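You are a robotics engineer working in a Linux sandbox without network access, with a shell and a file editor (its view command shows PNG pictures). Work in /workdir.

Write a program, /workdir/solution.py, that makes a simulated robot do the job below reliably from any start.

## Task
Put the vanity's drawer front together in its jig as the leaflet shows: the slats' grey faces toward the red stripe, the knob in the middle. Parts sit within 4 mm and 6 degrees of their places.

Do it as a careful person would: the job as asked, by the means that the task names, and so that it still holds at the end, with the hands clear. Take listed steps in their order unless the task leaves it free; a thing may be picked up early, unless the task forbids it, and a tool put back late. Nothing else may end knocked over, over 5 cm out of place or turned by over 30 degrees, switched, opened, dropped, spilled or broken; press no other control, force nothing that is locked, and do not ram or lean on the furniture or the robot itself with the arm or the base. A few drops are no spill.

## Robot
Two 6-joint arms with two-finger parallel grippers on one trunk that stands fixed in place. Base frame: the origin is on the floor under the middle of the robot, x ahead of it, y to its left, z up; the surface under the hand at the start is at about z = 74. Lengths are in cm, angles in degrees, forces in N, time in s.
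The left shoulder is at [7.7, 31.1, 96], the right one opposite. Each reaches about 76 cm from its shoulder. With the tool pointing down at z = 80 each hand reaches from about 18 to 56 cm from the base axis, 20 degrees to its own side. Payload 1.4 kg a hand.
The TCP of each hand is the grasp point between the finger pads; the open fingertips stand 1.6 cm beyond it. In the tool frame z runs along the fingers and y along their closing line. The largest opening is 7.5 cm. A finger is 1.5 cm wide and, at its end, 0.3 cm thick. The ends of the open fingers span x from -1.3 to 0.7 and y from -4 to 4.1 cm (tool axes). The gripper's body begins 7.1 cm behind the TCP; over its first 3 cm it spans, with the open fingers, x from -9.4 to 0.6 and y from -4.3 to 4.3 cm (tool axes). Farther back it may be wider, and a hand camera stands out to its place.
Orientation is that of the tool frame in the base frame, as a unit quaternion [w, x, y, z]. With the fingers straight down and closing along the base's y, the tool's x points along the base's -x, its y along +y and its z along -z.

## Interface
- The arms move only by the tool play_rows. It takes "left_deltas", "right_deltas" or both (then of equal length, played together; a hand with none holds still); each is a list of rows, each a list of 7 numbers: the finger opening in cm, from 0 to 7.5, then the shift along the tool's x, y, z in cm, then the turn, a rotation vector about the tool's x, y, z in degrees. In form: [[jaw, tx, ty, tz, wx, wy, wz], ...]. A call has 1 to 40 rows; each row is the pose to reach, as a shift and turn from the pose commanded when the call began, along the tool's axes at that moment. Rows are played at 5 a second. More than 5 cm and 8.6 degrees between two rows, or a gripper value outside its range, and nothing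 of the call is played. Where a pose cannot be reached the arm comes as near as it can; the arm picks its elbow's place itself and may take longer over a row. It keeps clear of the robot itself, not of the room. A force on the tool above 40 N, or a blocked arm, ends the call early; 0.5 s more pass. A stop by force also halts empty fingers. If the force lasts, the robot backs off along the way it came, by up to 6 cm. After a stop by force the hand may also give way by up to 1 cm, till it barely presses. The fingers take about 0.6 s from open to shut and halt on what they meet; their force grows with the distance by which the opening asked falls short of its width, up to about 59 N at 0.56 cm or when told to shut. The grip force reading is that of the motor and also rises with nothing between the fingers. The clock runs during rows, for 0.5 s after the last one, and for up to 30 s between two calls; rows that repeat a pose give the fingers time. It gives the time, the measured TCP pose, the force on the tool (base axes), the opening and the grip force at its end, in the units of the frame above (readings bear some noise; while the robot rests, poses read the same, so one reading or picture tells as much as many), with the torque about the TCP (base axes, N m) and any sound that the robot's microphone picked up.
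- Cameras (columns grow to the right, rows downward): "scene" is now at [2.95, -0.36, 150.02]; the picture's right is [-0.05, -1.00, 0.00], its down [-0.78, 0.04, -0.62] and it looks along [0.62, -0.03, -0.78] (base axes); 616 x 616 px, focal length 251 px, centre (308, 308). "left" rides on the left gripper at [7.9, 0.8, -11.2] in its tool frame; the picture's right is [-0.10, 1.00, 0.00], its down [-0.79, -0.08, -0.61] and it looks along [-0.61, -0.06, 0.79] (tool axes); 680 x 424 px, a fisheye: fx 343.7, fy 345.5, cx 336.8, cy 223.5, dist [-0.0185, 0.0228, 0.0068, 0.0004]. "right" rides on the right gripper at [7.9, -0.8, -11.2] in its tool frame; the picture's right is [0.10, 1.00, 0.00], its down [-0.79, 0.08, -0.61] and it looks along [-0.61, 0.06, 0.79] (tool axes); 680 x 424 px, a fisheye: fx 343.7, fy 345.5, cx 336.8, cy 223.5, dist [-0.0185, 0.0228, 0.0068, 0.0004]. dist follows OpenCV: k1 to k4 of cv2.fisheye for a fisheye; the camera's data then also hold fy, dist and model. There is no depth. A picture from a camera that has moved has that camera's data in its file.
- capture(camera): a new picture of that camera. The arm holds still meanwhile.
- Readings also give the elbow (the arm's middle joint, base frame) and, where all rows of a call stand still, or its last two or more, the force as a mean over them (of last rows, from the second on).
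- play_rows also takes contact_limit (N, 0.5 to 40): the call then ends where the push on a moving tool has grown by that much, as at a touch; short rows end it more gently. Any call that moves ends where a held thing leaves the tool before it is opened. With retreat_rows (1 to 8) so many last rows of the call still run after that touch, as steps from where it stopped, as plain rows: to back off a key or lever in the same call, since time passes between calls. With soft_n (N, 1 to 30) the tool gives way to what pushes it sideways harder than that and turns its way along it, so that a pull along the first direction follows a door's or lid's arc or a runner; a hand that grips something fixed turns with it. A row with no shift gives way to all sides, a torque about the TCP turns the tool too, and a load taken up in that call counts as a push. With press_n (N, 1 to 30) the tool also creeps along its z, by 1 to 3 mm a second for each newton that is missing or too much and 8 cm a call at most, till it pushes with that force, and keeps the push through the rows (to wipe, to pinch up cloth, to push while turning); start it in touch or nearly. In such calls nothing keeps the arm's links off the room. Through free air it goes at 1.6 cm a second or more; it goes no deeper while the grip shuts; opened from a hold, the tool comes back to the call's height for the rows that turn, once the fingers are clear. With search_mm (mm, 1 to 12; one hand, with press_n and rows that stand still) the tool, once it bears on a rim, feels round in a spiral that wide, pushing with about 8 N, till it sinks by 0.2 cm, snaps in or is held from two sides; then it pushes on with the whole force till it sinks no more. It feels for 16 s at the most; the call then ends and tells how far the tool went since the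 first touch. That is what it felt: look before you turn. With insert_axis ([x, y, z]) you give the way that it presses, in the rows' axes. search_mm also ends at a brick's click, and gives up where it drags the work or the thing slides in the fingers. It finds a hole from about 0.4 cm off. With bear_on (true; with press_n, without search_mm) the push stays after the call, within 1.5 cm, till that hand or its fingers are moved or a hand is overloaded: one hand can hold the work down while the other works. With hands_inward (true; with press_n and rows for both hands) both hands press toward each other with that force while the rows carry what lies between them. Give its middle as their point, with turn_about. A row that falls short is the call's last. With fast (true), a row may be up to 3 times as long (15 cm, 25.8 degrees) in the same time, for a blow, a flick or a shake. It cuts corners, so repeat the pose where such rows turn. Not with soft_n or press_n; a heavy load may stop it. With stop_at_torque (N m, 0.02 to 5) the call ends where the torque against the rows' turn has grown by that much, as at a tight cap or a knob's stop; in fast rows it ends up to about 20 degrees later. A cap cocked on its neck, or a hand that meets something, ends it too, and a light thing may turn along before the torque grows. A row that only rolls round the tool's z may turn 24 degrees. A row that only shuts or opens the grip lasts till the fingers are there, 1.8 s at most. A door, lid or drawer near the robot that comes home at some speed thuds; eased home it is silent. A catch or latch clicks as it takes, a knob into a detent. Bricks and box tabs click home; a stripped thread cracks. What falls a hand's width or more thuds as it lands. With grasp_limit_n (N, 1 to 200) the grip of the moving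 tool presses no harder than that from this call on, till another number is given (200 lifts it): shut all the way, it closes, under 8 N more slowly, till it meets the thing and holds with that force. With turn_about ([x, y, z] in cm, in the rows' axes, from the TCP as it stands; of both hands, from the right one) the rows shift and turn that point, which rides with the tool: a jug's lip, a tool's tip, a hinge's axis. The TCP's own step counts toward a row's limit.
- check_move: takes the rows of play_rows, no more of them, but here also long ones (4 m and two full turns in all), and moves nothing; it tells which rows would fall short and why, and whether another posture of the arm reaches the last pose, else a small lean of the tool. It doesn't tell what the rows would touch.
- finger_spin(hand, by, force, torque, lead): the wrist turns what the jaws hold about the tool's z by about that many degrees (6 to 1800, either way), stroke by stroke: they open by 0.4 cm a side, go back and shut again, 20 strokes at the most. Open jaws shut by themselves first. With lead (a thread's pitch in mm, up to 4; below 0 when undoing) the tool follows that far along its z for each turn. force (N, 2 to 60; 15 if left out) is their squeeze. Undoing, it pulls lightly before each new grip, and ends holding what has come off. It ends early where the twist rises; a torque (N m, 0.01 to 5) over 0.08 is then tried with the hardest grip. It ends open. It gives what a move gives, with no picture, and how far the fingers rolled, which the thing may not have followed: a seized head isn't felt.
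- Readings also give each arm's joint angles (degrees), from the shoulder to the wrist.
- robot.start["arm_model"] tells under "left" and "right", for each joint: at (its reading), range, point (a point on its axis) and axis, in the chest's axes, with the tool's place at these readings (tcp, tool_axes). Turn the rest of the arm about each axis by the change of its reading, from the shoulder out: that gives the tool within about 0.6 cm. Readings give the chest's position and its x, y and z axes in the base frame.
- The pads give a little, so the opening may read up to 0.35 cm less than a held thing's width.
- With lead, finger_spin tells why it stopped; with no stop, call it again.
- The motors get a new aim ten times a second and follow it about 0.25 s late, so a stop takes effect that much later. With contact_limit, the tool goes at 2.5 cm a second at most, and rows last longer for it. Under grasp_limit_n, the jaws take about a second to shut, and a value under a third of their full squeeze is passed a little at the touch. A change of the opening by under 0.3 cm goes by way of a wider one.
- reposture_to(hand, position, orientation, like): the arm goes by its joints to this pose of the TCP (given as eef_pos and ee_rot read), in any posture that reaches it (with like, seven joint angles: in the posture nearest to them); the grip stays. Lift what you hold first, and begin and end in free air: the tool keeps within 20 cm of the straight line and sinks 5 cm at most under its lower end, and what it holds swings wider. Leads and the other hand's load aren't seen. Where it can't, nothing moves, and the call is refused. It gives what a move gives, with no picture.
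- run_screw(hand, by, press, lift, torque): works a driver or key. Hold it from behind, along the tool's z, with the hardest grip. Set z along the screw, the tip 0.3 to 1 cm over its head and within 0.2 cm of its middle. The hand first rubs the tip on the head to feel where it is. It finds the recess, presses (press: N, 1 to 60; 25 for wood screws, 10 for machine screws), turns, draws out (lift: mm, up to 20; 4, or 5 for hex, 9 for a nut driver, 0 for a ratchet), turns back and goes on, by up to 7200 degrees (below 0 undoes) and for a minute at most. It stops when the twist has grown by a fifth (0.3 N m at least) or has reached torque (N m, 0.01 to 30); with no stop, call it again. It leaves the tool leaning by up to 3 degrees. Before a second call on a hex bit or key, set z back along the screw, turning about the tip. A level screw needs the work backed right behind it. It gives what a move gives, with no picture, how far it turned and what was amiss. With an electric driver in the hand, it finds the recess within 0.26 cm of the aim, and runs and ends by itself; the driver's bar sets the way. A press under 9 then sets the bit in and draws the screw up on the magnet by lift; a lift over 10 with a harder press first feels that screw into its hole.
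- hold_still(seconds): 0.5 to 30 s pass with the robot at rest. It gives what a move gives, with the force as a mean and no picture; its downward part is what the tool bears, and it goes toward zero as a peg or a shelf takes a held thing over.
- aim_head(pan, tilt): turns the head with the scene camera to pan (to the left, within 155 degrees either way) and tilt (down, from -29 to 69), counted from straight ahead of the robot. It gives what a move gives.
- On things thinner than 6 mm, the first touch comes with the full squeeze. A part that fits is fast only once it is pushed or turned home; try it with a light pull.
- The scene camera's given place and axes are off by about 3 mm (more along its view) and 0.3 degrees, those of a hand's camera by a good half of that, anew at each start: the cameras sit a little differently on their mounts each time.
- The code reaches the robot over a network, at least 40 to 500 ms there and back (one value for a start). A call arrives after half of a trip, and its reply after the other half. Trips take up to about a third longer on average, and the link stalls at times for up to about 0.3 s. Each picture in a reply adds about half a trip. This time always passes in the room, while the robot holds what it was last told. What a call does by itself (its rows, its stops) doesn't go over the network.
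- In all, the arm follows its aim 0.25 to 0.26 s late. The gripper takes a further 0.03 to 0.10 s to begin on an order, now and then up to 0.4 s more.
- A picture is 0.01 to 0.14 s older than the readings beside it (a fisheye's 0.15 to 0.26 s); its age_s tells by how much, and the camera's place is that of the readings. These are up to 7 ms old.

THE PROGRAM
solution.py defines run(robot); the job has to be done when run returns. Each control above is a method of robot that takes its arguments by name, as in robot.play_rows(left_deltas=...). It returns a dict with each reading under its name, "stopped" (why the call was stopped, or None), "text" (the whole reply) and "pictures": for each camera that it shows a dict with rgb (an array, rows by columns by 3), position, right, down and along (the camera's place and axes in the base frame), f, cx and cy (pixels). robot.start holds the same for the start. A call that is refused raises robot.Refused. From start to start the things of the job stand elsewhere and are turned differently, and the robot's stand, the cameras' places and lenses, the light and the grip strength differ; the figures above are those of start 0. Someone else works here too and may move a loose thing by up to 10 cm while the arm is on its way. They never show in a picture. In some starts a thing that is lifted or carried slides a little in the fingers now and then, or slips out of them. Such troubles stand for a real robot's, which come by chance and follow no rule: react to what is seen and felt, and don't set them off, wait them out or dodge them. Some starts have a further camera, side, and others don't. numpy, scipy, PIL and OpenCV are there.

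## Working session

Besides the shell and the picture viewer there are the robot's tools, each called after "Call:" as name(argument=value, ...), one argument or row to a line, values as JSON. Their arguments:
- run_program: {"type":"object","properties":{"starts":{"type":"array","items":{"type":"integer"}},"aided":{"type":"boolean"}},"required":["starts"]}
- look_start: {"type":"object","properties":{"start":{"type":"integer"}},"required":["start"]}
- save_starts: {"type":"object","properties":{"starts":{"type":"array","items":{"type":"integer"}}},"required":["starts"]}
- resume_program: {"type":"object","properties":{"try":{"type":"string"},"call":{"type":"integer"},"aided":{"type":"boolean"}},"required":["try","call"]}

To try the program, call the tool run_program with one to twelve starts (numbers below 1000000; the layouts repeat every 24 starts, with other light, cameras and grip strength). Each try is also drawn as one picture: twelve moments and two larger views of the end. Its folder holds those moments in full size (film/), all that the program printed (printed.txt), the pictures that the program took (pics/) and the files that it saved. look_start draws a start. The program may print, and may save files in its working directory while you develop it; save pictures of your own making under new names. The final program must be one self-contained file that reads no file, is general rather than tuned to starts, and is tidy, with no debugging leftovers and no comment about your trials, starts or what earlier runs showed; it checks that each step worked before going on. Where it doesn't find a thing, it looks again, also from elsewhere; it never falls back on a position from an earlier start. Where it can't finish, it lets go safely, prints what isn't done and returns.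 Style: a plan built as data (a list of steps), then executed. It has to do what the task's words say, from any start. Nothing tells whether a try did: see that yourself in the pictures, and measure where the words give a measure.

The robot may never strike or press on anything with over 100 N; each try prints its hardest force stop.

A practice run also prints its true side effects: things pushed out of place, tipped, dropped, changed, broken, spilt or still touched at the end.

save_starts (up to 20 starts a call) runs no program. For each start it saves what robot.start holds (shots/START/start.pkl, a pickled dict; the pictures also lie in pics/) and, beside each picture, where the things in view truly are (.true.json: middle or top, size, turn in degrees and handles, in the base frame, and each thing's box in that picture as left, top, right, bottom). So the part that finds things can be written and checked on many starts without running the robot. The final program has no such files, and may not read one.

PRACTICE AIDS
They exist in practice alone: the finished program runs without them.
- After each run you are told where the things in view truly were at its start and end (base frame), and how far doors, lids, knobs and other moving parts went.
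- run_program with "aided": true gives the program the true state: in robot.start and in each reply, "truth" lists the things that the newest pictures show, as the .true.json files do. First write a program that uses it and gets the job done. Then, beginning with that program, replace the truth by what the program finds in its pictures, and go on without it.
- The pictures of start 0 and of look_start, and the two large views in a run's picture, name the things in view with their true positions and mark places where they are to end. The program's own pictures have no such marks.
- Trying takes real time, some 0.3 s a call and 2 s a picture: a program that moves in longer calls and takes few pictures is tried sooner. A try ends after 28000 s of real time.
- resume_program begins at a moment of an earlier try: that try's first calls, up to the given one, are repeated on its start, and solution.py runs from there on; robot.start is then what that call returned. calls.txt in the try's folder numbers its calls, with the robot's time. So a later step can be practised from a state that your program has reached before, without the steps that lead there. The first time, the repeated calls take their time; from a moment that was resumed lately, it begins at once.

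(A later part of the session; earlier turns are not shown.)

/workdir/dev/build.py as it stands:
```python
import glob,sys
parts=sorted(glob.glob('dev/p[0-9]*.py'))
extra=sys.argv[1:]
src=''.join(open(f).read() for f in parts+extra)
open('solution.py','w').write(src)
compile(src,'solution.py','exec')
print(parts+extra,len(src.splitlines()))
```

```bash
cd /workdir; cat dev/p7_job.py
```

```text
# ---------------------------------------------------------------- the job

SEAT = GROOVE_FLOOR + HEIGHT / 2
DEPTH = RAIL_TOP - GROOVE_FLOOR
CAP = GROOVE_FLOOR + HEIGHT - DEPTH + RAIL_HEIGHT / 2
TRIES = 8


def place_of(step):
    """Where the part belongs, in the jig's axes."""
    return pose((0, step.y, CAP if step.part == "top rail" else SEAT))


def home_of(step):
    """Where the part is let go: at its place, a plain slat leaning on its inner foot toward the middle."""
    if step.part != "slat":
        return place_of(step)
    foot = pose((0, -np.sign(step.y) * SLAT_WIDTH / 2, -HEIGHT / 2))
    return place_of(step) @ foot @ pose(turn=(7 * np.sign(step.y), 0, 0)) @ inv(foot)


def above(step):
    """Where the part begins to go in."""
    return shifted(home_of(step), (1.2 + (HEIGHT if step.part == "knob slat" else DEPTH)) * UP)


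class Job(Bench):
    def __init__(self, robot):
        super().__init__(robot)
        self.origin = self.fell_at = None

    def holder(self):
        return next((arm for arm in self.arms.values() if arm.held), None)

    def holds_for(self, arm, step):
        return proper_holds(arm, step.part, self.jig.world @ above(step))

    # ------------------------------------------------------------ picking

    def ranked_holds(self, arm, part, step, least_room):
        """The proper holds within reach; those that leave more room come first."""
        rooms = [(min(self.room(part, hold), 0.8), hold) for hold in self.holds_for(arm, step)
                 if arm.reaches(part.world @ hold.hand, shifted(part.world @ hold.hand, 4 * UP))]
        return [hold for room, hold in sorted(rooms, key=lambda pair: -pair[0]) if room > least_room]

    def pick_from_strip(self, step):
        own = self.arms[step.hand]
        for arm in (own, self.other(own)):
            parts = [part for part in self.inspect_strip(arm) if part.name == step.part]
            for part in sorted(parts, key=lambda part: np.linalg.norm((self.in_jig(part) - place_of(step))[:2, 3])):
                for hold in self.ranked_holds(arm, part, step, -1):
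                    arm.opening = hold.width + hold.spare
                    arm.go(part.world @ shifted(hold.hand, (-3.5, 0, 8.5 - hold.hand[2, 3])), settle=True)
                    return self.lift(arm, part, hold, {part.parent: ON_TABLE * 0.3, part: IN_SLOT * (1, 0.3, 1, 1, 1, 1)})
        self.pick_fallen(step, self.strips[step.hand].world[:3, 3])

    def pick_rail(self, step):
        try:
            self.inspect(self.arms[self.side_of(self.rail.world[:3, 3])], self.rail, tool_pose((-5, 0, 13), 0, 15))
        except Trouble:
            self.fell_at = self.rail.world[:3, 3]
            raise
        self.pick_up(step, self.rail, ON_TABLE * 0.2)

    def pick_fallen(self, step, near):
        """Seeks the step's part on the table and takes it, unless it has fallen right into its place."""
        self.loose = [part for part in self.loose if part.parent or part.name != step.part]
        part = Thing(SHAPES[step.part], name=step.part)
        self.find_fallen(part, near)
        if any(np.abs(twist(inv(place_of(step)) @ self.in_jig(part) @ turn) / (0.3, 1, 0.4, 9, 6, 6)).max() < 1
               for turn in GRIPS[step.part].turns):
            self.placed[step], self.fell_at = Thing(part.shape, place_of(step), self.jig, part.name), None
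        else:
            self.loose.append(part)
            self.pick_up(step, part, ANYHOW * 0.4)

    def ways_to_take(self, step, part):
        """Arms and holds for a part on the table: proper ones, rough ones that leave room for a proper one, the rest."""
        arms = sorted(self.arms.values(), key=lambda arm: -arm.sign * part.world[1, 3])
        yield from ((arm, hold) for arm in arms for hold in self.ranked_holds(arm, part, step, -0.1))
        holds = [hold for hold in rough_holds(part.shape) if (part.world @ hold.hand)[2, 2] < -0.6]
        rough = [(arm, hold) for hold in holds if self.room(part, hold) > -0.1 for arm in arms
                 if arm.reaches(part.world @ hold.hand, drawn_back(part.world @ hold.hand, 5))]
        yield from ((arm, hold) for arm, hold in rough[:40] if leaves_room(hold, self.holds_for(self.other(arm), step)[::3]))
        yield from rough

    def pick_up(self, step, part, spread):
        for arm, hold in self.ways_to_take(step, part):
            hand = part.world @ hold.hand
            near = arm.within_reach(drawn_back(hand, 7), hand[:3, 2])
            if arm.reaches(near, *self.over_all(arm, near, hand)):
                self.rest(self.other(arm))
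                arm.opening = hold.width + hold.spare
                self.rise(arm, near, settle=True)
                return self.lift(arm, part, hold, {part: spread})
        raise Trouble(f"no hand can get at the {part.name}")

    def take(self, arm, part, hold, free, away):
        """From near a part: looks, comes in from this direction, looks again and closes the fingers on it."""
        def at(distance):
            return shifted(part.world @ hold.hand, distance * away)

        def confirm(wide):
            if self.look([arm], part, free, wide=wide)[part] < SEEN:
                raise Trouble(f"the {part.name} is no longer where it was seen")

        confirm(part.parent not in self.strips.values())
        arm.go(at(3.8), at(0.7 if hold.turn is None else 0), speed=1.5, settle=True)
        confirm(False)
        if hold.turn is None:
            arm.ease(at(-0.3))
        elif np.linalg.norm((at(0) - arm.tool.world)[:3, 3]) > 0.25:
            arm.go(at(0), speed=1.0, settle=True)
        arm.grip(0)
        if abs(arm.read("width") - hold.width + 0.1) > 0.4:
            raise Trouble(f"the fingers closed to {arm.read('width')} cm, not on the {part.name}")
        part.attach(arm.tool)
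        part.local[1, 3] -= (part.local @ hold.hand)[1, 3]
        part.attach(arm.camera)
        if hold.turn is not None:
            part.local, hold = part.local @ hold.turn, hold._replace(hand=inv(hold.turn) @ hold.hand)
        arm.held, arm.hold = part, hold

    def lift(self, arm, part, hold, free):
        self.take(arm, part, hold, free, -(part.world @ hold.hand)[:3, 2] if hold.turn is None else UP)
        self.loose.remove(part)
        self.origin, self.fell_at = part.world, None
        arm.ease(shifted(arm.tool.world, 3 * UP), speed=0.6)

    def refit_dangling(self, arm):
        """Measures a roughly held part, which may have swung about the fingertips."""
        part, before, tips = arm.held, arm.held.local, drawn_back(arm.hold.hand, -1.2)
        guesses = [(before @ tips @ pose(turn=(0, swing, 0)) @ inv(tips), ANYHOW, WIDE, 0) for swing in range(-75, 76, 15)]
        if best_fit([self.view(arm.side)], self.things(), part, [(before, ANYHOW / 3, NARROW, 6)] + guesses) < SEEN:
            part.local = before

    def hand_over(self, step):
        """Passes a roughly held part to the other hand: for a proper hold, or else for one that leaves room for that."""
        giver = self.holder()
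        taker, part = self.other(giver), giver.held
        self.rest(taker)
        wanted = self.holds_for(giver, step)[::3]
        halfway = (hold for hold in rough_holds(part.shape)[:200] if leaves_room(hold, wanted))
        hold, place = meeting(giver, taker, itertools.chain(self.holds_for(taker, step), halfway))
        self.rise(giver, giver.hand_for(place), settle=True)
        self.refit_dangling(giver)
        taker.opening = hold.width + hold.spare
        hand = part.world @ hold.hand
        taker.go(taker.within_reach(drawn_back(hand, 16), hand[:3, 2]), drawn_back(hand, 7), settle=True)
        try:
            self.take(taker, part, hold, {part: ANYHOW}, -hand[:3, 2])
            giver.held, self.origin = None, self.jig.world @ pose((-12, 0, -part.shape.low[2]))
        finally:
            empty = taker if giver.held else giver
            empty.grip(empty.read("width") + SPARE)
            empty.go(empty.within_reach(drawn_back(empty.aimed(), 8), empty.aimed()[:3, 2]), speed=1.5)
        self.rest(giver)

    # ------------------------------------------------------------ placing

    def hand_for(self, arm, place):
        """The hand's pose that brings the held part to this place in the jig's axes."""
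        return arm.hand_for(self.jig.world @ place)

    def refit_held(self, arm, views, scale=1.0):
        """Measures the held part: it sits nearly as before, unless the views clearly say that it has slid."""
        part, before, grip = arm.held, arm.held.local, GRIPS[arm.held.name]
        guesses = [(before, np.multiply(grip.play, scale), NARROW, 4)]
        guesses += [(before @ pose((0, 0, share * grip.slide[2])), grip.slide, WIDE, 0) for share in (0, -0.6, 0.6, -1.3, 1.3)]
        if best_fit(views, self.things(), part, guesses, before) < 0.45:
            part.local = before
            raise Trouble(f"the held {part.name} could not be measured")

    def watch_held(self, arm, scale=1.0):
        """Measures the held part against the jig with the cameras of both hands."""
        views = [self.view(side) for side in SIDES]
        if self.look(self.arms.values(), self.jig, views=views)[self.jig] < SEEN:
            raise Trouble("the jig could not be made out")
        self.refit_held(arm, views, scale)

    def approach(self, arm, step, vantage=(-11, 16, 25, -55, 40)):
        """Carries the part to just before its place, and brings the other hand's camera to watch."""
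        watcher, (x, y, z, heading, pitch) = self.other(arm), vantage
        self.rest(watcher)
        goal = self.hand_for(arm, shifted(above(step), (-2.5, 0, 1.5)))
        if (arm.aimed()[:3, :3].T @ goal[:3, :3]).trace() < 0:
            self.rise(arm, arm.within_reach(tool_pose((*arm.aimed()[:2, 3], CARRY_Z + HEIGHT), 0, 20)))
        self.rise(arm, goal, settle=True)
        post = self.jig.world @ tool_pose((x, step.y + y * watcher.sign, z), heading * watcher.sign, pitch)
        watcher.opening = FULLY_OPEN
        self.rise(watcher, watcher.within_reach(post), settle=True)
        self.watch_held(arm)
        if step.part != "knob slat":
            arm.centre_camera()

    def line_up(self, arm, place, hemmed_in):
        for _ in range(4):
            if hemmed_in:
                arm.ease(self.hand_for(arm, place), speed=0.5)
            else:
                arm.go(self.hand_for(arm, place), speed=1.5, settle=True)
            self.watch_held(arm, 0.6)
            error = twist(inv(place) @ self.in_jig(arm.held))
            if np.abs(error / (0.25, 0.2, 0.4, 1.2, 1.2, 1.2)).max() < (1.5 if hemmed_in else 1):
                return
        raise Trouble(f"the {arm.held.name} could not be lined up")

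    def enter(self, arm, place, depth, across, hemmed_in=False):
        """Brings the held part over its place and feels it in past the rim, which it meets this far above the place."""
        def at(height, aside=0):
            return self.hand_for(arm, shifted(place, (depth + height) * UP + np.multiply(aside, across)))

        sway = 0.12 * self.jig.world[:3, :3] @ across
        for asides in ((0,), (0, -0.25, 0.25), (0, -0.45, 0.45)):
            self.line_up(arm, shifted(place, (depth + 0.7) * UP), hemmed_in)
            for aside in asides:
                arm.ease(at(0.4, aside), at(-1.1, aside), speed=0.2, sway=sway)
                for push in (1.4, 2.0, None):
                    sunk = place[2, 3] + depth - self.in_jig(arm.held)[2, 3]
                    if sunk > 0.65:
                        return
                    if push and (push < 2 or sunk > 0.2):
                        arm.ease(at(-push, aside), sway=1.6 * sway, wag=2.5, linger=12)
                arm.ease(at(0.7, aside), speed=0.5)
        raise Trouble(f"the {arm.held.name} did not go in")

    def seat(self, arm, home, push=0.5):
        """Presses the held part home; returns how far above that it is felt to stand."""
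        arm.ease(self.hand_for(arm, shifted(home, -push * UP)), linger=2)
        if self.in_jig(arm.held)[2, 3] - home[2, 3] > 0.4:
            arm.ease(self.hand_for(arm, shifted(home, -(push + 0.5) * UP)), sway=(0.15, 0.1, 0), wag=2, linger=12)
        return self.in_jig(arm.held)[2, 3] - home[2, 3]

    def release(self, arm, step, gap):
        part, arm.held = arm.held, None
        part.parent, part.local = self.jig, place_of(step)
        self.placed[step] = part
        arm.grip(arm.hold.width + gap)

    def put_stile(self, arm, step):
        self.approach(arm, step)
        self.enter(arm, home_of(step), DEPTH, (1, 0.4, 0))
        self.seat(arm, home_of(step))
        self.release(arm, step, 1.5)
        arm.ease(drawn_back(arm.tool.world, 3.5), speed=0.8)

    def put_slat(self, arm, step):
        """The slat leans, so that a finger has room while its foot is slid up to its neighbour; let go, it stands up."""
        home, outward = home_of(step), np.sign(step.y)
        beside = shifted(home, (0, -0.5 * outward, 0))
        self.approach(arm, step)
        self.enter(arm, beside, DEPTH, (1, 0, 0))
        lift = (0.2 + max(self.seat(arm, beside), -0.2)) * UP
        arm.ease(*[self.hand_for(arm, shifted(home, lift + (0, y * outward, 0))) for y in (-0.3, 0.45)])
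        arm.ease(self.hand_for(arm, shifted(home, (0, 0.15 * outward, -0.3))), linger=2)
        self.release(arm, step, 0.5)
        arm.ease(shifted(arm.tool.world, 3.2 * (self.jig.world @ home)[:3, 2]), speed=0.6)

    def put_knob_slat(self, arm, step):
        """The slat is held by its knob and slides down between its neighbours."""
        home = home_of(step)
        self.approach(arm, step)
        self.enter(arm, home, HEIGHT, (0, 1, 0))
        self.enter(arm, home, DEPTH, (1, 0, 0), hemmed_in=True)
        self.seat(arm, home)
        self.release(arm, step, 1.5)
        arm.ease(drawn_back(arm.tool.world, 3.5), speed=0.8)

    def put_rail(self, arm, step):
        self.approach(arm, step, (-12, 6, 20, -10, 36))
        self.enter(arm, home_of(step), DEPTH, (1.3, 0.4, 0))
        self.seat(arm, home_of(step), 0.8)
        self.release(arm, step, 2.0)
        arm.ease(shifted(arm.tool.world, 4 * UP), speed=0.8)

    # ------------------------------------------------------------ checking and mending

    def measure(self, arm, step):
        """Looks at the jig from the front: all its parts must be there. Returns the offset of this step's part."""
        part, hemmed_in = self.placed[step], step.part == "knob slat"
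        arm.opening = FULLY_OPEN
        self.rest(self.other(arm))
        for x, z, pitch in ((-9, 22, 28), (-12, 19, 38), (-6, 24, 16)):
            self.rise(arm, arm.within_reach(self.jig.world @ tool_pose((x, step.y / 2, z), 0, pitch)))
            part.local, view = place_of(step), self.view(arm.side)
            support = self.look([arm], self.jig, {part: IN_GROOVE * (1, 0.1, 1, 0.1, 1, 1) if hemmed_in else IN_GROOVE}, [view])
            missing = [each for each in self.placed.values() if covered(view, self.things(), each) < 0.8]
            if not missing and support[self.jig] > SEEN and (hemmed_in or support[part] > SEEN):
                return twist(inv(place_of(step)) @ part.local)
        if missing == [part]:
            self.fell_at = self.placed.pop(step).world[:3, 3]
        raise Trouble(f"the {(missing or [part])[-1].name} is not seen in its place")

    def nudge(self, arm, step):
        """Pushes a slat up to its outer neighbour with the tips of the closed fingers."""
        outward, edge = np.sign(step.y), self.placed[step].local[1, 3]
        hand = pose(turn=(12 * outward, 0, 0)) @ tool_pose((0, 0, 0), 0, 54)
        start, end = (self.jig.world @ shifted(hand, (-0.8, y, SEAT - 0.7))
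                      for y in (edge - 2.4 * outward, step.y - 1.65 * outward))
        arm.opening = 0
        self.rise(arm, shifted(start, (-3.5, 0, 2)), settle=True)
        arm.go(start, speed=1.2, settle=True)
        arm.ease(end, linger=3)
        arm.ease(start, shifted(start, (-3.5, 0, 2)), speed=0.6)

    def check(self, step):
        """Makes sure that all that is in the jig sits where it belongs."""
        arm = self.arms[step.hand]
        offset = self.measure(arm, step)
        for _ in range(2):
            if step.part == "slat" and -offset[1] * np.sign(step.y) > 0.13:
                self.nudge(arm, step)
                offset = self.measure(arm, step)
        if np.linalg.norm(offset[:3]) > 0.38 or np.linalg.norm(offset[3:]) > 5:
            raise Trouble(f"the {step.part} sits {np.linalg.norm(offset[:3]):.1f} cm off its place")
        self.placed[step].local = place_of(step)

    def back_off(self, arm):
        """After a trouble: the hand notes if it has lost its part, lets go of what it should not hold, and rises."""
        if arm.held:
            arm.grip(0)
            if arm.read("width") < 0.6 * arm.hold.width:
                self.fell_at, arm.held = arm.held.world[:3, 3], None
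        elif arm.opening < 1:
            arm.grip(arm.read("width") + 1.5)
        for lifted in self.over_all(arm, arm.aimed()):
            arm.ease(lifted, speed=0.8)

    def put_back(self, arm):
        """Sets the held part down where it was taken from."""
        self.rise(arm, arm.within_reach(arm.hand_for(shifted(self.origin, 3 * UP))), settle=True)
        arm.ease(arm.within_reach(arm.hand_for(shifted(self.origin, -0.5 * UP))), sway=0.25 * self.origin[:3, 0], linger=6)
        arm.held = None
        arm.grip(arm.hold.width + 1.5)
        self.back_off(arm)

    # ------------------------------------------------------------ the steps

    def attempt(self, step):
        """Carries a step on from wherever it stands."""
        for arm in self.arms.values():
            if not arm.calibrated:
                self.calibrate(arm)
                self.inspect_strip(arm)
        if self.fell_at is not None:
            self.pick_fallen(step, self.fell_at)
        elif step not in self.placed and not self.holder():
            step.pick(self, step)
        for _ in range(3):
            if self.holder() and self.holder().hold.turn is None:
                self.hand_over(step)
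        if self.holder():
            if self.holder().hold.turn is None:
                raise Trouble(f"no proper hold on the {step.part} was reached")
            step.put(self, self.holder(), step)
        self.check(step)

    def do(self, step):
        for tries_left in reversed(range(TRIES)):
            try:
                return self.attempt(step)
            except Trouble as trouble:
                for arm in self.arms.values():
                    self.back_off(arm)
                if not tries_left:
                    raise
                print(f"Trying again: {trouble}")
                if step not in self.placed and not self.holder() and self.fell_at is None:
                    self.rest(*self.arms.values())
                    self.locate(self.view("scene"))

    def clear_hands(self):
        for arm in sorted(self.arms.values(), key=lambda arm: arm.held is not None):
            try:
                if arm.held:
                    self.put_back(arm)
                self.rest(arm)
            except Trouble as trouble:
                print(f"The {arm.side} hand did not get clear: {trouble}")


# The leaflet's order; y is the part's place along the jig.
Step = namedtuple("Step", "part hand y pick put")
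PLAN = [
    Step("stile", "left", 10.01, Job.pick_from_strip, Job.put_stile),
    Step("stile", "right", -10.01, Job.pick_from_strip, Job.put_stile),
    Step("slat", "right", -6.5, Job.pick_from_strip, Job.put_slat),
    Step("slat", "left", 6.5, Job.pick_from_strip, Job.put_slat),
    Step("slat", "left", 3.27, Job.pick_from_strip, Job.put_slat),
    Step("slat", "right", -3.27, Job.pick_from_strip, Job.put_slat),
    Step("knob slat", "left", 0.0, Job.pick_from_strip, Job.put_knob_slat),
    Step("top rail", "right", 0.0, Job.pick_rail, Job.put_rail),
]


def run(robot):
    job, left = Job(robot), list(PLAN)
    try:
        job.survey()
        while left:
            job.do(left[0])
            left.pop(0)
    except Trouble as trouble:
        print(f"Stopped: {trouble}. Not done:", ", ".join(step.part for step in left))
    job.clear_hands()
```

```bash
cd /workdir; cat dev/x_log.py dev/x_drop.py dev/t_fall.py dev/rec.sh dev/ed.py dev/load.py dev/states.py dev/mont.py dev/scan.py; ls runs | tail -30
```

```text
# ---- development hooks
import pickle, time, sys, traceback
np.set_printoptions(precision=2,suppress=True,linewidth=220)
_LOG=open('log.txt','w',buffering=1);_N=[0];_JOB=[None];_T0=time.time();_QUIET=[0]
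def _log(*a): print(*a,file=_LOG)
def _overlay(view,things,fitted,scale=1.5,gain=1.3):
    im=cv2.resize(np.clip(view.rgb*gain,0,255).astype(np.uint8),None,fx=scale,fy=scale,interpolation=cv2.INTER_CUBIC)
    e=Edges(view,things,fitted or things,3)
    ok=((np.abs(e.shift)<1.6)&(e.strength>.1)).any(1)
    for m,n,o in zip(e.middle,e.normal,ok):
        t=np.array([-n[1],n[0]])*(2.0 if view.dist is not None else 1)
        a=((m-t+.5)*scale-.5)*16;b=((m+t+.5)*scale-.5)*16
        cv2.line(im,tuple(int(x) for x in a),tuple(int(x) for x in b),(0,255,255) if o else (255,0,255),1,cv2.LINE_AA,4)
    if view.dist is not None: im=im[::-1,::-1]
    return np.ascontiguousarray(im[...,::-1])
def _report(tag,views,things,before,fitted,s):
    _N[0]+=1;job=_JOB[0]
    _log(f'  fit#{_N[0]} {tag}',' '.join(f'{t.name}:{v:.2f}' for t,v in s.items() if t in fitted and v))
    for t in before:
        extra=''
        if t.shape and job and job.jig and t is not job.jig and (t.parent is job.jig or t.parent in [a.camera for a in job.arms.values()]): extra=f' in jig {twist(job.in_jig(t))}'
        elif t.shape: extra=f' at {twist(t.world)}'
        _log('     ',t.name or 'tool',twist(inv(before[t])@t.local),extra)
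    for k,v in enumerate(views):
        if v.dist is not None: cv2.imwrite(f'fit_{_N[0]:03d}{"abc"[k]}.jpg',_overlay(v,things,fitted),[1,85])
_fit=fit
def fit(views,things,free,fitted,radii,priors=None):
    before={t:t.local.copy() for t in free}
    s=_fit(views,things,free,fitted,radii,priors)
    if not _QUIET[0]: _report(f'r{radii[0]}',views,things,before,fitted,s)
    return s
_best=best_fit;_EV=[]
def best_fit(views,things,thing,guesses,prior=None):
    before={thing:guesses[0][0].copy()};_QUIET[0]=1;_EV.clear()
    if DUMP: _dump('best',views,things,index=things.index(thing),guesses=[(g[0] if thing.parent is None else thing.parent.world@g[0],)+tuple(g[1:]) for g in guesses])
    try: s=_best(views,things,thing,guesses,prior)
    finally: _QUIET[0]=0
    _report(f'best {np.round(_EV).astype(int)}',views,things,before,[thing],{thing:s})
    return s
_play=Arm.play
def _play2(self,path,**o):
    r=None;job=_JOB[0]
    try: _play(self,path,**o)
    except Trouble as t: r=t
    want=self.chain.forward(path[-1])[0]
    held=f' held {twist(job.in_jig(self.held))}' if self.held else ''
    _log(f' {self.side} {sys._getframe(1).f_code.co_name}<{sys._getframe(2).f_code.co_name} n{len(path)} t{self.reply["t"]} at {self.tool.world[:3,3]} err {self.tool.world[:3,3]-want[:3,3]} F{self.read("wrist_force")} w{self.read("width")}{held}',r or '')
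    if r or 'short' in self.reply['text'] or 'sound' in self.reply['text']: _log('   TEXT',[l for l in self.reply['text'].splitlines() if not l.startswith(('left_','right_','chest','head','t:'))])
    if r: raise r
Arm.play=_play2
_view=Bench.view
def _view2(self,camera):
    cap=self.robot.capture
    class R:
        def capture(s,**k):
            r=cap(**k)
            tr=r.get('truth')
            if tr:
                tr=tr if isinstance(tr,list) else tr.get('things',tr)
                _log('   truth',' | '.join(f"{t['name'].split()[0][:2]}{t['name'].split()[-1][:3]} {t['centre']} y{t['yaw']+90:.0f} t{t['tilt']}" for t in tr if 'centre' in t and t['name']!='leaflet' and (t['centre'][2]>80.5 or t['tilt']>4)))
            return r
    robot,self.robot=self.robot,R()
    try: return _view(self,camera)
    finally: self.robot=robot
Bench.view=_view2
def _wrap(name):
    f=getattr(Job,name)
    def g(self,*a,**k):
        _JOB[0]=self
        _log(f'== {name}',[x[:3] if isinstance(x,Step) else x for x in a if isinstance(x,(str,Step,float))],f'{time.time()-_T0:.0f}s')
        try: return f(self,*a,**k)
        except Trouble as t: _log('!! TROUBLE in',name,t);raise
    setattr(Job,name,g)
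for _n in ('refit_dangling','survey','calibrate','do','inspect','take','release','check','enter','seat','nudge','back_off','put_back','measure','find_fallen','pick_up','hand_over','approach'):
    if hasattr(Job,_n): _wrap(_n)
_KEYS={id(v):k for k,v in SHAPES.items()}
def _key(shape): return _KEYS.get(id(shape)) or round(2*(shape.corners[-1][:,1].min()+.08),1)
_vinit=View.__init__
def _vinit2(self,picture,*a):
    _vinit(self,picture,*a); self.pic=picture
View.__init__=_vinit2
def _dump(name,views,things,**more):
    d=dict(things=[(_key(t.shape),t.world) for t in things],**more,
      views=[dict(pic={**v.pic,'rgb':cv2.imencode('.png',np.asarray(v.pic['rgb']))[1]},cam=v.camera.world,blinds=[(_key(t.shape),t.world) for t in v.blinds],earlier=cv2.imencode('.png',np.asarray(_JOB[0].overview.pic['rgb']))[1] if v.dist is None else None) for v in views])
    pickle.dump(d,open(f'state_{_N[0]+1:03d}_{name}.pkl','wb'))
_evid=evidence
def evidence(*a):
    r=_evid(*a);_EV.append(r);return r
_cov=covered
def covered(view,things,thing):
    r=_cov(view,things,thing)
    if r<0.93: _log('      covered',thing.name,round(float(r),2))
    return r
_sf=search_fallen
def search_fallen(views,things,shape,spot,radius,apart):
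    _dump('head' if len(views)==1 else 'fallen',views,things,kind=_key(shape),spot=spot,radius=radius,apart=apart)
    r=_sf(views,things,shape,spot,radius,apart)
    for p in r[:3]: _log('      likely',twist(p))
    return r
_tk=Job.take
def _tk2(self,arm,part,hold,*a):
    _log('   hold',arm.side,twist(hold.hand),hold.width,hold.spare,'proper' if hold.turn is not None else 'rough','tool z',(part.world@hold.hand)[:3,2]);return _tk(self,arm,part,hold,*a)
Job.take=_tk2
DUMP=False


# ---- forced drops
KINDS=['slat','slat','stile','knob slat','top rail']
DROPS=2
_run=run
def run(robot):
    rng=np.random.default_rng(int(np.asarray(robot.start['pictures']['scene']['rgb']).sum())%100003)
    kind=KINDS[rng.integers(len(KINDS))]
    steps=[s for s in PLAN if s.part==kind]; step=steps[rng.integers(len(steps))]
    left=[DROPS]
    def put(self,arm,step):
        if left[0]:
            left[0]-=1
            self.rest(self.other(arm))
            goal=self.hand_for(arm,shifted(above(step),(-2.5,0,1.5)))
            if not left[0]<DROPS-1:
                path=arm.route(self.over_all(arm,arm.aimed(),goal)+[goal],3.2)
                path=path[:max(2,int(len(path)*rng.uniform(.25,.9)))]
            else:
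                self.approach(arm,step); _log('RECOVERED',twist(self.in_jig(arm.held))); print('recovered',end=' ')
                self.rest(self.other(arm))
                path=arm.route([arm.within_reach(shifted(arm.aimed(),(rng.uniform(-6,6),arm.sign*rng.uniform(0,25),5)))],3.2)
            arm.play(path[:-1] or path); arm.opening=7.5; arm.play(path[-1:])
            raise Trouble('dropped')
        self.approach(arm,step); _log('RECOVERED',twist(self.in_jig(arm.held))); print('recovered',end=' ')
        if kind in('slat','stile'): real(self,arm,step)
        else: raise SystemExit
    real=step.put
    PLAN[:]=[step._replace(put=put)]
    print(step[:3],end=' ')
    Job.check=lambda self,step: None
    try: _run(robot)
    except SystemExit: pass
import sys
exec(open('dev/load.py').read());exec(open('dev/states.py').read())
for f in sys.argv[1:]:
    things,views,d=load_state(f)
    shape=SHAPES[d['kind']]; part=Thing(shape,name=d['kind'])
    places=search_fallen(views,things,shape,d['spot'],d['radius'],d['apart'])
    hv=views[:2]
    s1=best_fit(hv,things+[part],part,[(p,ANYHOW,WIDE,0) for p in places[:6]])
    s2=best_fit(hv,things+[part],part,[(part.local@t,ANYHOW/2,NARROW,0) for t in HALF_TURNS])
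    print(f,round(s1,2),round(s2,2),round(evidence(hv,things+[part],part),1),twist(part.world),'x-axis',part.world[:3,0])
# rec.sh RUNDIR [from] [lines]
awk '/== find_fallen/{f=1} f' $1/log.txt | grep -v 'back_off\|^      tool\|likely\|go<rise\|r9 jig:[0-9.]* *$' | awk '!(/truth/ && $0==last){print} /truth/{last=$0}' | cut -c1-190 | tail -n +${2:-1} | head -${3:-24}
def sub(f,a,b):
    f='/workdir/dev/'+f
    s=open(f).read(); assert s.count(a)==1,(f,a,s.count(a)); open(f,'w').write(s.replace(a,b))
def between(f,a,b,new):
    f='/workdir/dev/'+f
    s=open(f).read(); assert s.count(a)==1,(f,a,s.count(a)); i=s.index(a); j=s.index(b,i); open(f,'w').write(s[:i]+new+s[j:])
import glob,pickle,json,time,sys
for f in sorted(glob.glob('/workdir/dev/p[0-9]*.py')): exec(compile(open(f).read(),f,'exec'))
exec(open('/workdir/dev/dbg.py').read().replace("'knob'","'knob slat'").replace("'rail'","'top rail'"))
def _shape(k): return SHAPES[k] if isinstance(k,str) else hand_shape(k)
def load_state(f):
    d=pickle.load(open(f,'rb'))
    things=[Thing(_shape(k),P,name=k) for k,P in d['things']]
    views=[View({**v['pic'],'rgb':cv2.imdecode(v['pic']['rgb'],1)},Thing(local=v['cam']),[Thing(_shape(k),P) for k,P in v['blinds']]) for v in d['views']]
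    return things,views,d
_ls=load_state
def load_state(f):
    things,views,d=_ls(f)
    for v,s in zip(views,d['views']):
        if s.get('earlier') is not None: v.earlier_odds=View({**s['pic'],'rgb':cv2.imdecode(s['earlier'],1)}).odds
    return things,views,d
import sys
from PIL import Image, ImageDraw
def mont(files,out,cols=2,scale=1.0,rot=True):
    ims=[]
    for f in files:
        im=Image.open(f).convert('RGB')
        if rot and im.size==(680,424): im=im.rotate(180)
        im=im.resize((int(im.width*scale),int(im.height*scale)),Image.LANCZOS)
        ImageDraw.Draw(im).text((3,3),f.split('/')[-1],fill=(255,255,0))
        ims.append(im)
    w=max(i.width for i in ims);h=max(i.height for i in ims)
    W=Image.new('RGB',(w*cols,h*((len(ims)+cols-1)//cols)))
    for i,im in enumerate(ims): W.paste(im,((i%cols)*w,(i//cols)*h))
    W.save(out)
if __name__=='__main__':
    mont(sys.argv[4:],sys.argv[1],int(sys.argv[2]),float(sys.argv[3]))
import sys,re,glob,numpy as np
for d in sorted(glob.glob(sys.argv[1])):
    L=open(d+'/log.txt').read().splitlines(); step='';out=[];fit='';ent={}
    for l in L:
        if l.startswith('== do'): step=re.search(r"\(\'(.*?)\', \'(.*?)\', (.*?)\)",l); step=f'{step[1]}{step[3]}'
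        m=re.match(r'  fit#(\d+) r(\d+) (.*)',l)
        if m:
            fit=m[1]
            if m[2]=='24' and 'jig' in m[3] and len(m[3].split())>1 and 'knob' not in step: out.append(f'{step} wide#{fit} {m[3].split()[-1]}')
        m=re.match(r'      ([a-z ]+) \[(.*?)\]\s+(in jig|at) ',l)
        if m and step:
            v=np.array(m[2].split(),float)
            lim=(0.25,1.8) if m[3]=='in jig' else (1.2,4.5)
            if (np.abs(v[:3]).max()>lim[0] or np.abs(v[3:]).max()>lim[1]) and ('knob' not in step or len(sys.argv)>2): out.append(f'{step} #{fit} {m[1]} {v}')
        if 'ease<enter' in l: ent[step]=ent.get(step,0)+1
        if 'TROUBLE' in l or 'TEXT' in l: out.append(step+' '+l[:150])
    print(d,{k:v for k,v in ent.items() if v>(2 if 'knob' in k else 1)})
    for o in out: print('   ',o)
016_start103
016_start104
016_start105
016_start106
016_start107
017_start0
018_start120
018_start121
018_start122
018_start123
018_start124
018_start125
018_start126
018_start127
018_start128
018_start129
018_start130
018_start131
019_start100
019_start102
019_start103
019_start104
019_start106
019_start107
019_start108
019_start109
019_start110
019_start111
019_start112
019_start113
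```

```bash
cd /workdir; python3 dev/build.py; mkdir -p dev/old3; cp dev/p*.py dev/old3/; for s in 100 102 106 108 109 110; do echo "--- $s"; cat runs/019_start$s/printed.txt | cut -c1-200; ls runs/019_start$s/*.pkl | wc -l; done; cat dev/dbg.py | head -60
```

```text
['dev/p1_geom.py', 'dev/p1b_shapes.py', 'dev/p2_view.py', 'dev/p3_find.py', 'dev/p4_arm.py', 'dev/p5_holds.py', 'dev/p6_bench.py', 'dev/p7_job.py'] 1584
--- 100
('top rail', 'right', 0.0) Trying again: dropped
Trying again: the held top rail could not be measured
Trying again: the held top rail could not be measured
Trying again: the held top rail could not be measured
Trying again: the held top rail could not be measured
Trying again: the held top rail could not be measured
Trying again: the held top rail could not be measured
Stopped: the held top rail could not be measured. Not done: top rail
2
--- 102
('slat', 'right', -3.27) Trying again: dropped
Trying again: the fingers closed to 0.01 cm, not on the slat
Trying again: no hand can get at the slat
Trying again: the fallen slat was not found
Trying again: the fingers closed to 0.01 cm, not on the slat
Trying again: no hand can get at the slat
Trying again: the fallen slat was not found
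Stopped: the fallen slat was not found. Not done: slat
14
--- 106
('slat', 'left', 3.27) Trying again: dropped
Trying again: the slat is no longer where it was seen
Trying again: the slat is no longer where it was seen
Trying again: the slat is no longer where it was seen
Trying again: the slat is no longer where it was seen
Trying again: the slat is no longer where it was seen
Trying again: the slat is no longer where it was seen
Stopped: the slat is no longer where it was seen. Not done: slat
2
--- 108
('knob slat', 'left', 0.0) Trying again: dropped
Trying again: the knob slat is no longer where it was seen
Trying again: the knob slat is no longer where it was seen
Trying again: the knob slat is no longer where it was seen
Trying again: the knob slat is no longer where it was seen
Trying again: the knob slat is no longer where it was seen
Trying again: the knob slat is no longer where it was seen
Stopped: the knob slat is no longer where it was seen. Not done: knob slat
14
--- 109
('knob slat', 'left', 0.0) Trying again: dropped
Trying again: the knob slat is no longer where it was seen
Trying again: the knob slat is no longer where it was seen
Trying again: the right arm does not reach [ 42. -11.  99.]
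Trying again: the knob slat is no longer where it was seen
Trying again: the knob slat is no longer where it was seen
Trying again: the knob slat is no longer where it was seen
Stopped: the knob slat is no longer where it was seen. Not done: knob slat
5
--- 110
('top rail', 'right', 0.0) Trying again: dropped
Trying again: the top rail is no longer where it was seen
Trying again: the top rail is no longer where it was seen
Trying again: the top rail is no longer where it was seen
Trying again: the top rail is no longer where it was seen
Trying again: the top rail is no longer where it was seen
Trying again: the top rail is no longer where it was seen
Stopped: the top rail is no longer where it was seen. Not done: top rail
14
def overlay(view,things,scale=2,crop=None,fitted=None,gain=1.4,flip=True):
    im=cv2.resize(np.clip(view.rgb*gain,0,255).astype(np.uint8),None,fx=scale,fy=scale,interpolation=cv2.INTER_CUBIC)
    e=Edges(view,things,fitted or things,3)
    ok=((np.abs(e.shift)<1.6)&(e.strength>.1)).any(1)
    for m,n,o in zip(e.middle,e.normal,ok):
        t=np.array([-n[1],n[0]])*(2.0 if view.dist is not None else 1)
        a=((m-t+.5)*scale-.5)*16;b=((m+t+.5)*scale-.5)*16
        cv2.line(im,tuple(a.astype(int)),tuple(b.astype(int)),(0,255,255) if o else (255,0,255),1,cv2.LINE_AA,4)
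    if crop: im=im[crop[1]*scale:crop[3]*scale,crop[0]*scale:crop[2]*scale]
    if flip and view.dist is not None: im=im[::-1,::-1]
    return np.ascontiguousarray(im)
def tile(ims,out,cols=2):
    h=max(i.shape[0] for i in ims);w=max(i.shape[1] for i in ims)
    W=np.zeros((h*((len(ims)+cols-1)//cols),w*cols,3),np.uint8)
    for k,i in enumerate(ims): W[k//cols*h:k//cols*h+i.shape[0],k%cols*w:k%cols*w+i.shape[1]]=i
    cv2.imwrite(out,W[...,::-1])
def from_truth(t):
    c=np.array(t['centre'],float);h=t['yaw']+90
    kind={'drawer stile':'stile','plain slat':'slat','knob slat':'knob','grooved rail':'rail','slotted strip':'strip'}.get(t['name'])
    P=pose(c,(0,0,h))
    if kind=='knob': P=P@pose((1.4,0,0.1),(0,-t['tilt'],0))
    if kind=='strip': P=P@pose((0,0,-1.3))
    if kind=='rail': P[2,3]=76.25
    return kind,P
np.set_printoptions(precision=2,suppress=True,linewidth=200)
```

```bash
cd /workdir; bash dev/rec.sh runs/019_start102 1 50
```

```text
== find_fallen [] 106s
   truth 
  fit#23 r9 
  fit#24 best [ -1  12  -2 -12 -30 -40] slat:0.91
      slat [ -0.27   0.75  -0.59 -12.32 -53.64  36.45]  at [ 73.61 -16.24  82.69  83.26   4.48 -37.27]
  fit#25 best [ 13  13 -14 -14] slat:0.93
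      slat [ 0.02  0.   -0.02  0.49  0.06  2.54]  at [ 73.63 -16.23  82.68  83.62   2.52 -35.2 ]
== pick_up [('slat', 'right', -3.27)] 259s
   hold right [  0.    0.    4.1   0.  159.    0. ] 3.2 2.2 proper tool z [ 0.62  0.74 -0.27]
== take [] 273s
  fit#26 r24 slat:0.79
      slat [-0.05 -0.09 -0.07  2.96 -1.36  1.87]  at [ 73.57 -16.14  82.61  85.94  -0.82 -34.96]
 right go<take n20 t132.1 at [ 72.55 -20.18  85.01] err [ 0.52 -0.26  1.99] F[-1.2, -0.9, 1.2] w5.45 
  fit#27 r9 slat:0.71
      slat [-0.   -0.05  0.05  0.93  2.61  0.97]  at [ 73.53 -16.18  82.57  87.53   0.18 -32.27]
 right go<take n14 t136.4 at [ 72.84 -20.04  85.97] err [ 0.71 -0.01  3.12] F[-0.8, -0.1, 3.4] w5.45 
 right grip<take n3 t137.8 at [ 72.83 -20.02  85.82] err [0.7  0.01 2.97] F[-1.8, -0.2, 3.8] w0.01 
!! TROUBLE in take the fingers closed to 0.01 cm, not on the slat
!! TROUBLE in pick_up the fingers closed to 0.01 cm, not on the slat
== find_fallen [] 291s
  fit#29 r9 
  fit#30 best [-26 -25  -9  14  -1  -3] slat:0.88
      slat [  0.38   0.69  -0.81 -17.95 -56.17  27.82]  at [ 73.76 -16.15  82.52  85.12   1.31 -33.95]
  fit#31 best [15 15 -2 -2] slat:0.88
      slat [  0.03  -0.    -0.03 179.95   1.36   0.08]  at [ 73.8  -16.13  82.5  -90.43  33.72   0.65]
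== pick_up [('slat', 'right', -3.27)] 364s
!! TROUBLE in pick_up no hand can get at the slat
== find_fallen [] 383s
  fit#33 r9 
  fit#34 best [ -6 -11  -3  -4  -2 -38] slat:0.68
      slat [ -0.33   0.62  -0.79 -12.14 -39.04 -13.47]  at [ 73.34 -16.4   82.85  84.96  29.57 -53.99]
  fit#35 best [ -2  -2 -32 -32] slat:0.68
      slat [ 0.02  0.01 -0.01  0.11  0.19  0.03]  at [ 73.36 -16.39  82.84  85.16  29.64 -53.88]
!! TROUBLE in find_fallen the fallen slat was not found
== find_fallen [] 500s
  fit#37 r9 
  fit#38 best [ -6  -2 -24   0  15 -25] slat:0.90
      slat [ -0.11   0.71  -0.39 -13.94 -23.34  24.97]  at [ 73.56 -16.26  82.71  83.47   0.72 -33.56]
  fit#39 best [15 15 -5 -5] slat:0.88
      slat [ 0.04 -0.01 -0.04  0.09  0.01  0.53]  at [ 73.61 -16.24  82.67  83.52   0.31 -33.13]
== pick_up [('slat', 'right', -3.27)] 578s
   hold right [  0.    0.    4.1   0.  159.    0. ] 3.2 2.2 proper tool z [ 0.63  0.74 -0.25]
== take [] 590s
  fit#40 r24 slat:0.79
      slat [-0.06 -0.11 -0.11  3.67 -1.37  0.83]  at [ 73.55 -16.11  82.58  86.61  -2.45 -33.71]
 right go<take n20 t276.7 at [ 72.76 -20.14  85.74] err [ 0.77 -0.26  2.81] F[-0.9, 0.9, 2.3] w5.39 
  fit#41 r9 slat:0.61
      slat [ 0.07  0.02  0.01 -0.77  2.22  0.05]  at [ 73.62 -16.15  82.58  86.49  -0.54 -31.95]
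 right go<take n14 t281.0 at [ 72.84 -20.02  85.6 ] err [ 0.63 -0.03  2.67] F[0.2, -0.8, 2.3] w5.39 
 right grip<take n3 t282.5 at [ 72.83 -20.02  85.32] err [ 0.62 -0.04  2.39] F[-4.8, 0.0, 3.8] w0.01 
```

```bash
cd /workdir; ls runs/019_start102 | head -80; ls runs/019_start102/film runs/019_start102/pics | head -70; python3 dev/mont.py v/a.png 3 0.8 $(ls runs/019_start102/pics/*scene*.png | head -2) runs/019_start102/fit_025a.jpg $(ls runs/019_start102/film/*.* | sed -n '4p;6p;12p')
```

```text
calls.txt
film
film.png
fit_005a.jpg
fit_006a.jpg
fit_007a.jpg
fit_008a.jpg
fit_009a.jpg
fit_010a.jpg
fit_011a.jpg
fit_012a.jpg
fit_013a.jpg
fit_014a.jpg
fit_015a.jpg
fit_016a.jpg
fit_017a.jpg
fit_018a.jpg
fit_019a.jpg
fit_020a.jpg
fit_021a.jpg
fit_022a.jpg
fit_023a.jpg
fit_024a.jpg
fit_024b.jpg
fit_025a.jpg
fit_025b.jpg
fit_026a.jpg
fit_027a.jpg
fit_028a.jpg
fit_029a.jpg
fit_030a.jpg
fit_030b.jpg
fit_031a.jpg
fit_031b.jpg
fit_032a.jpg
fit_033a.jpg
fit_034a.jpg
fit_034b.jpg
fit_035a.jpg
fit_035b.jpg
fit_036a.jpg
fit_037a.jpg
fit_038a.jpg
fit_038b.jpg
fit_039a.jpg
fit_039b.jpg
fit_040a.jpg
fit_041a.jpg
fit_042a.jpg
fit_043a.jpg
fit_044a.jpg
fit_044b.jpg
fit_045a.jpg
fit_045b.jpg
fit_046a.jpg
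fit_047a.jpg
fit_048a.jpg
fit_048b.jpg
fit_049a.jpg
fit_049b.jpg
fit_050a.jpg
fit_051a.jpg
fit_052a.jpg
fit_052b.jpg
fit_053a.jpg
fit_053b.jpg
log.txt
pics
printed.txt
solution.py
state_022_head.pkl
state_024_fallen.pkl
state_028_head.pkl
state_030_fallen.pkl
state_032_head.pkl
state_034_fallen.pkl
state_036_head.pkl
state_038_fallen.pkl
state_042_head.pkl
state_044_fallen.pkl
runs/019_start102/film:
00_0s.png
01_18s.png
02_42s.png
03_61s.png
04_80s.png
05_127s.png
06_150s.png
07_204s.png
08_248s.png
09_295s.png
10_373s.png
11_409s.png

runs/019_start102/pics:
000_left.json
000_left.png
000_right.json
000_right.png
000_scene.json
000_scene.png
003_scene.json
003_scene.png
006_left.json
006_left.png
009_left.json
009_left.png
012_left.json
012_left.png
014_left.json
014_left.png
019_right.json
019_right.png
022_right.json
022_right.png
025_right.json
025_right.png
027_right.json
027_right.png
030_right.json
030_right.png
033_right.json
033_right.png
036_right.json
036_right.png
045_scene.json
045_scene.png
048_right.json
048_right.png
051_right.json
051_right.png
054_right.json
054_right.png
056_right.json
056_right.png
064_scene.json
064_scene.png
067_right.json
067_right.png
069_right.json
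069_right.png
072_scene.json
072_scene.png
074_right.json
074_right.png
077_right.json
077_right.png
080_scene.json
080_scene.png
082_right.json
```

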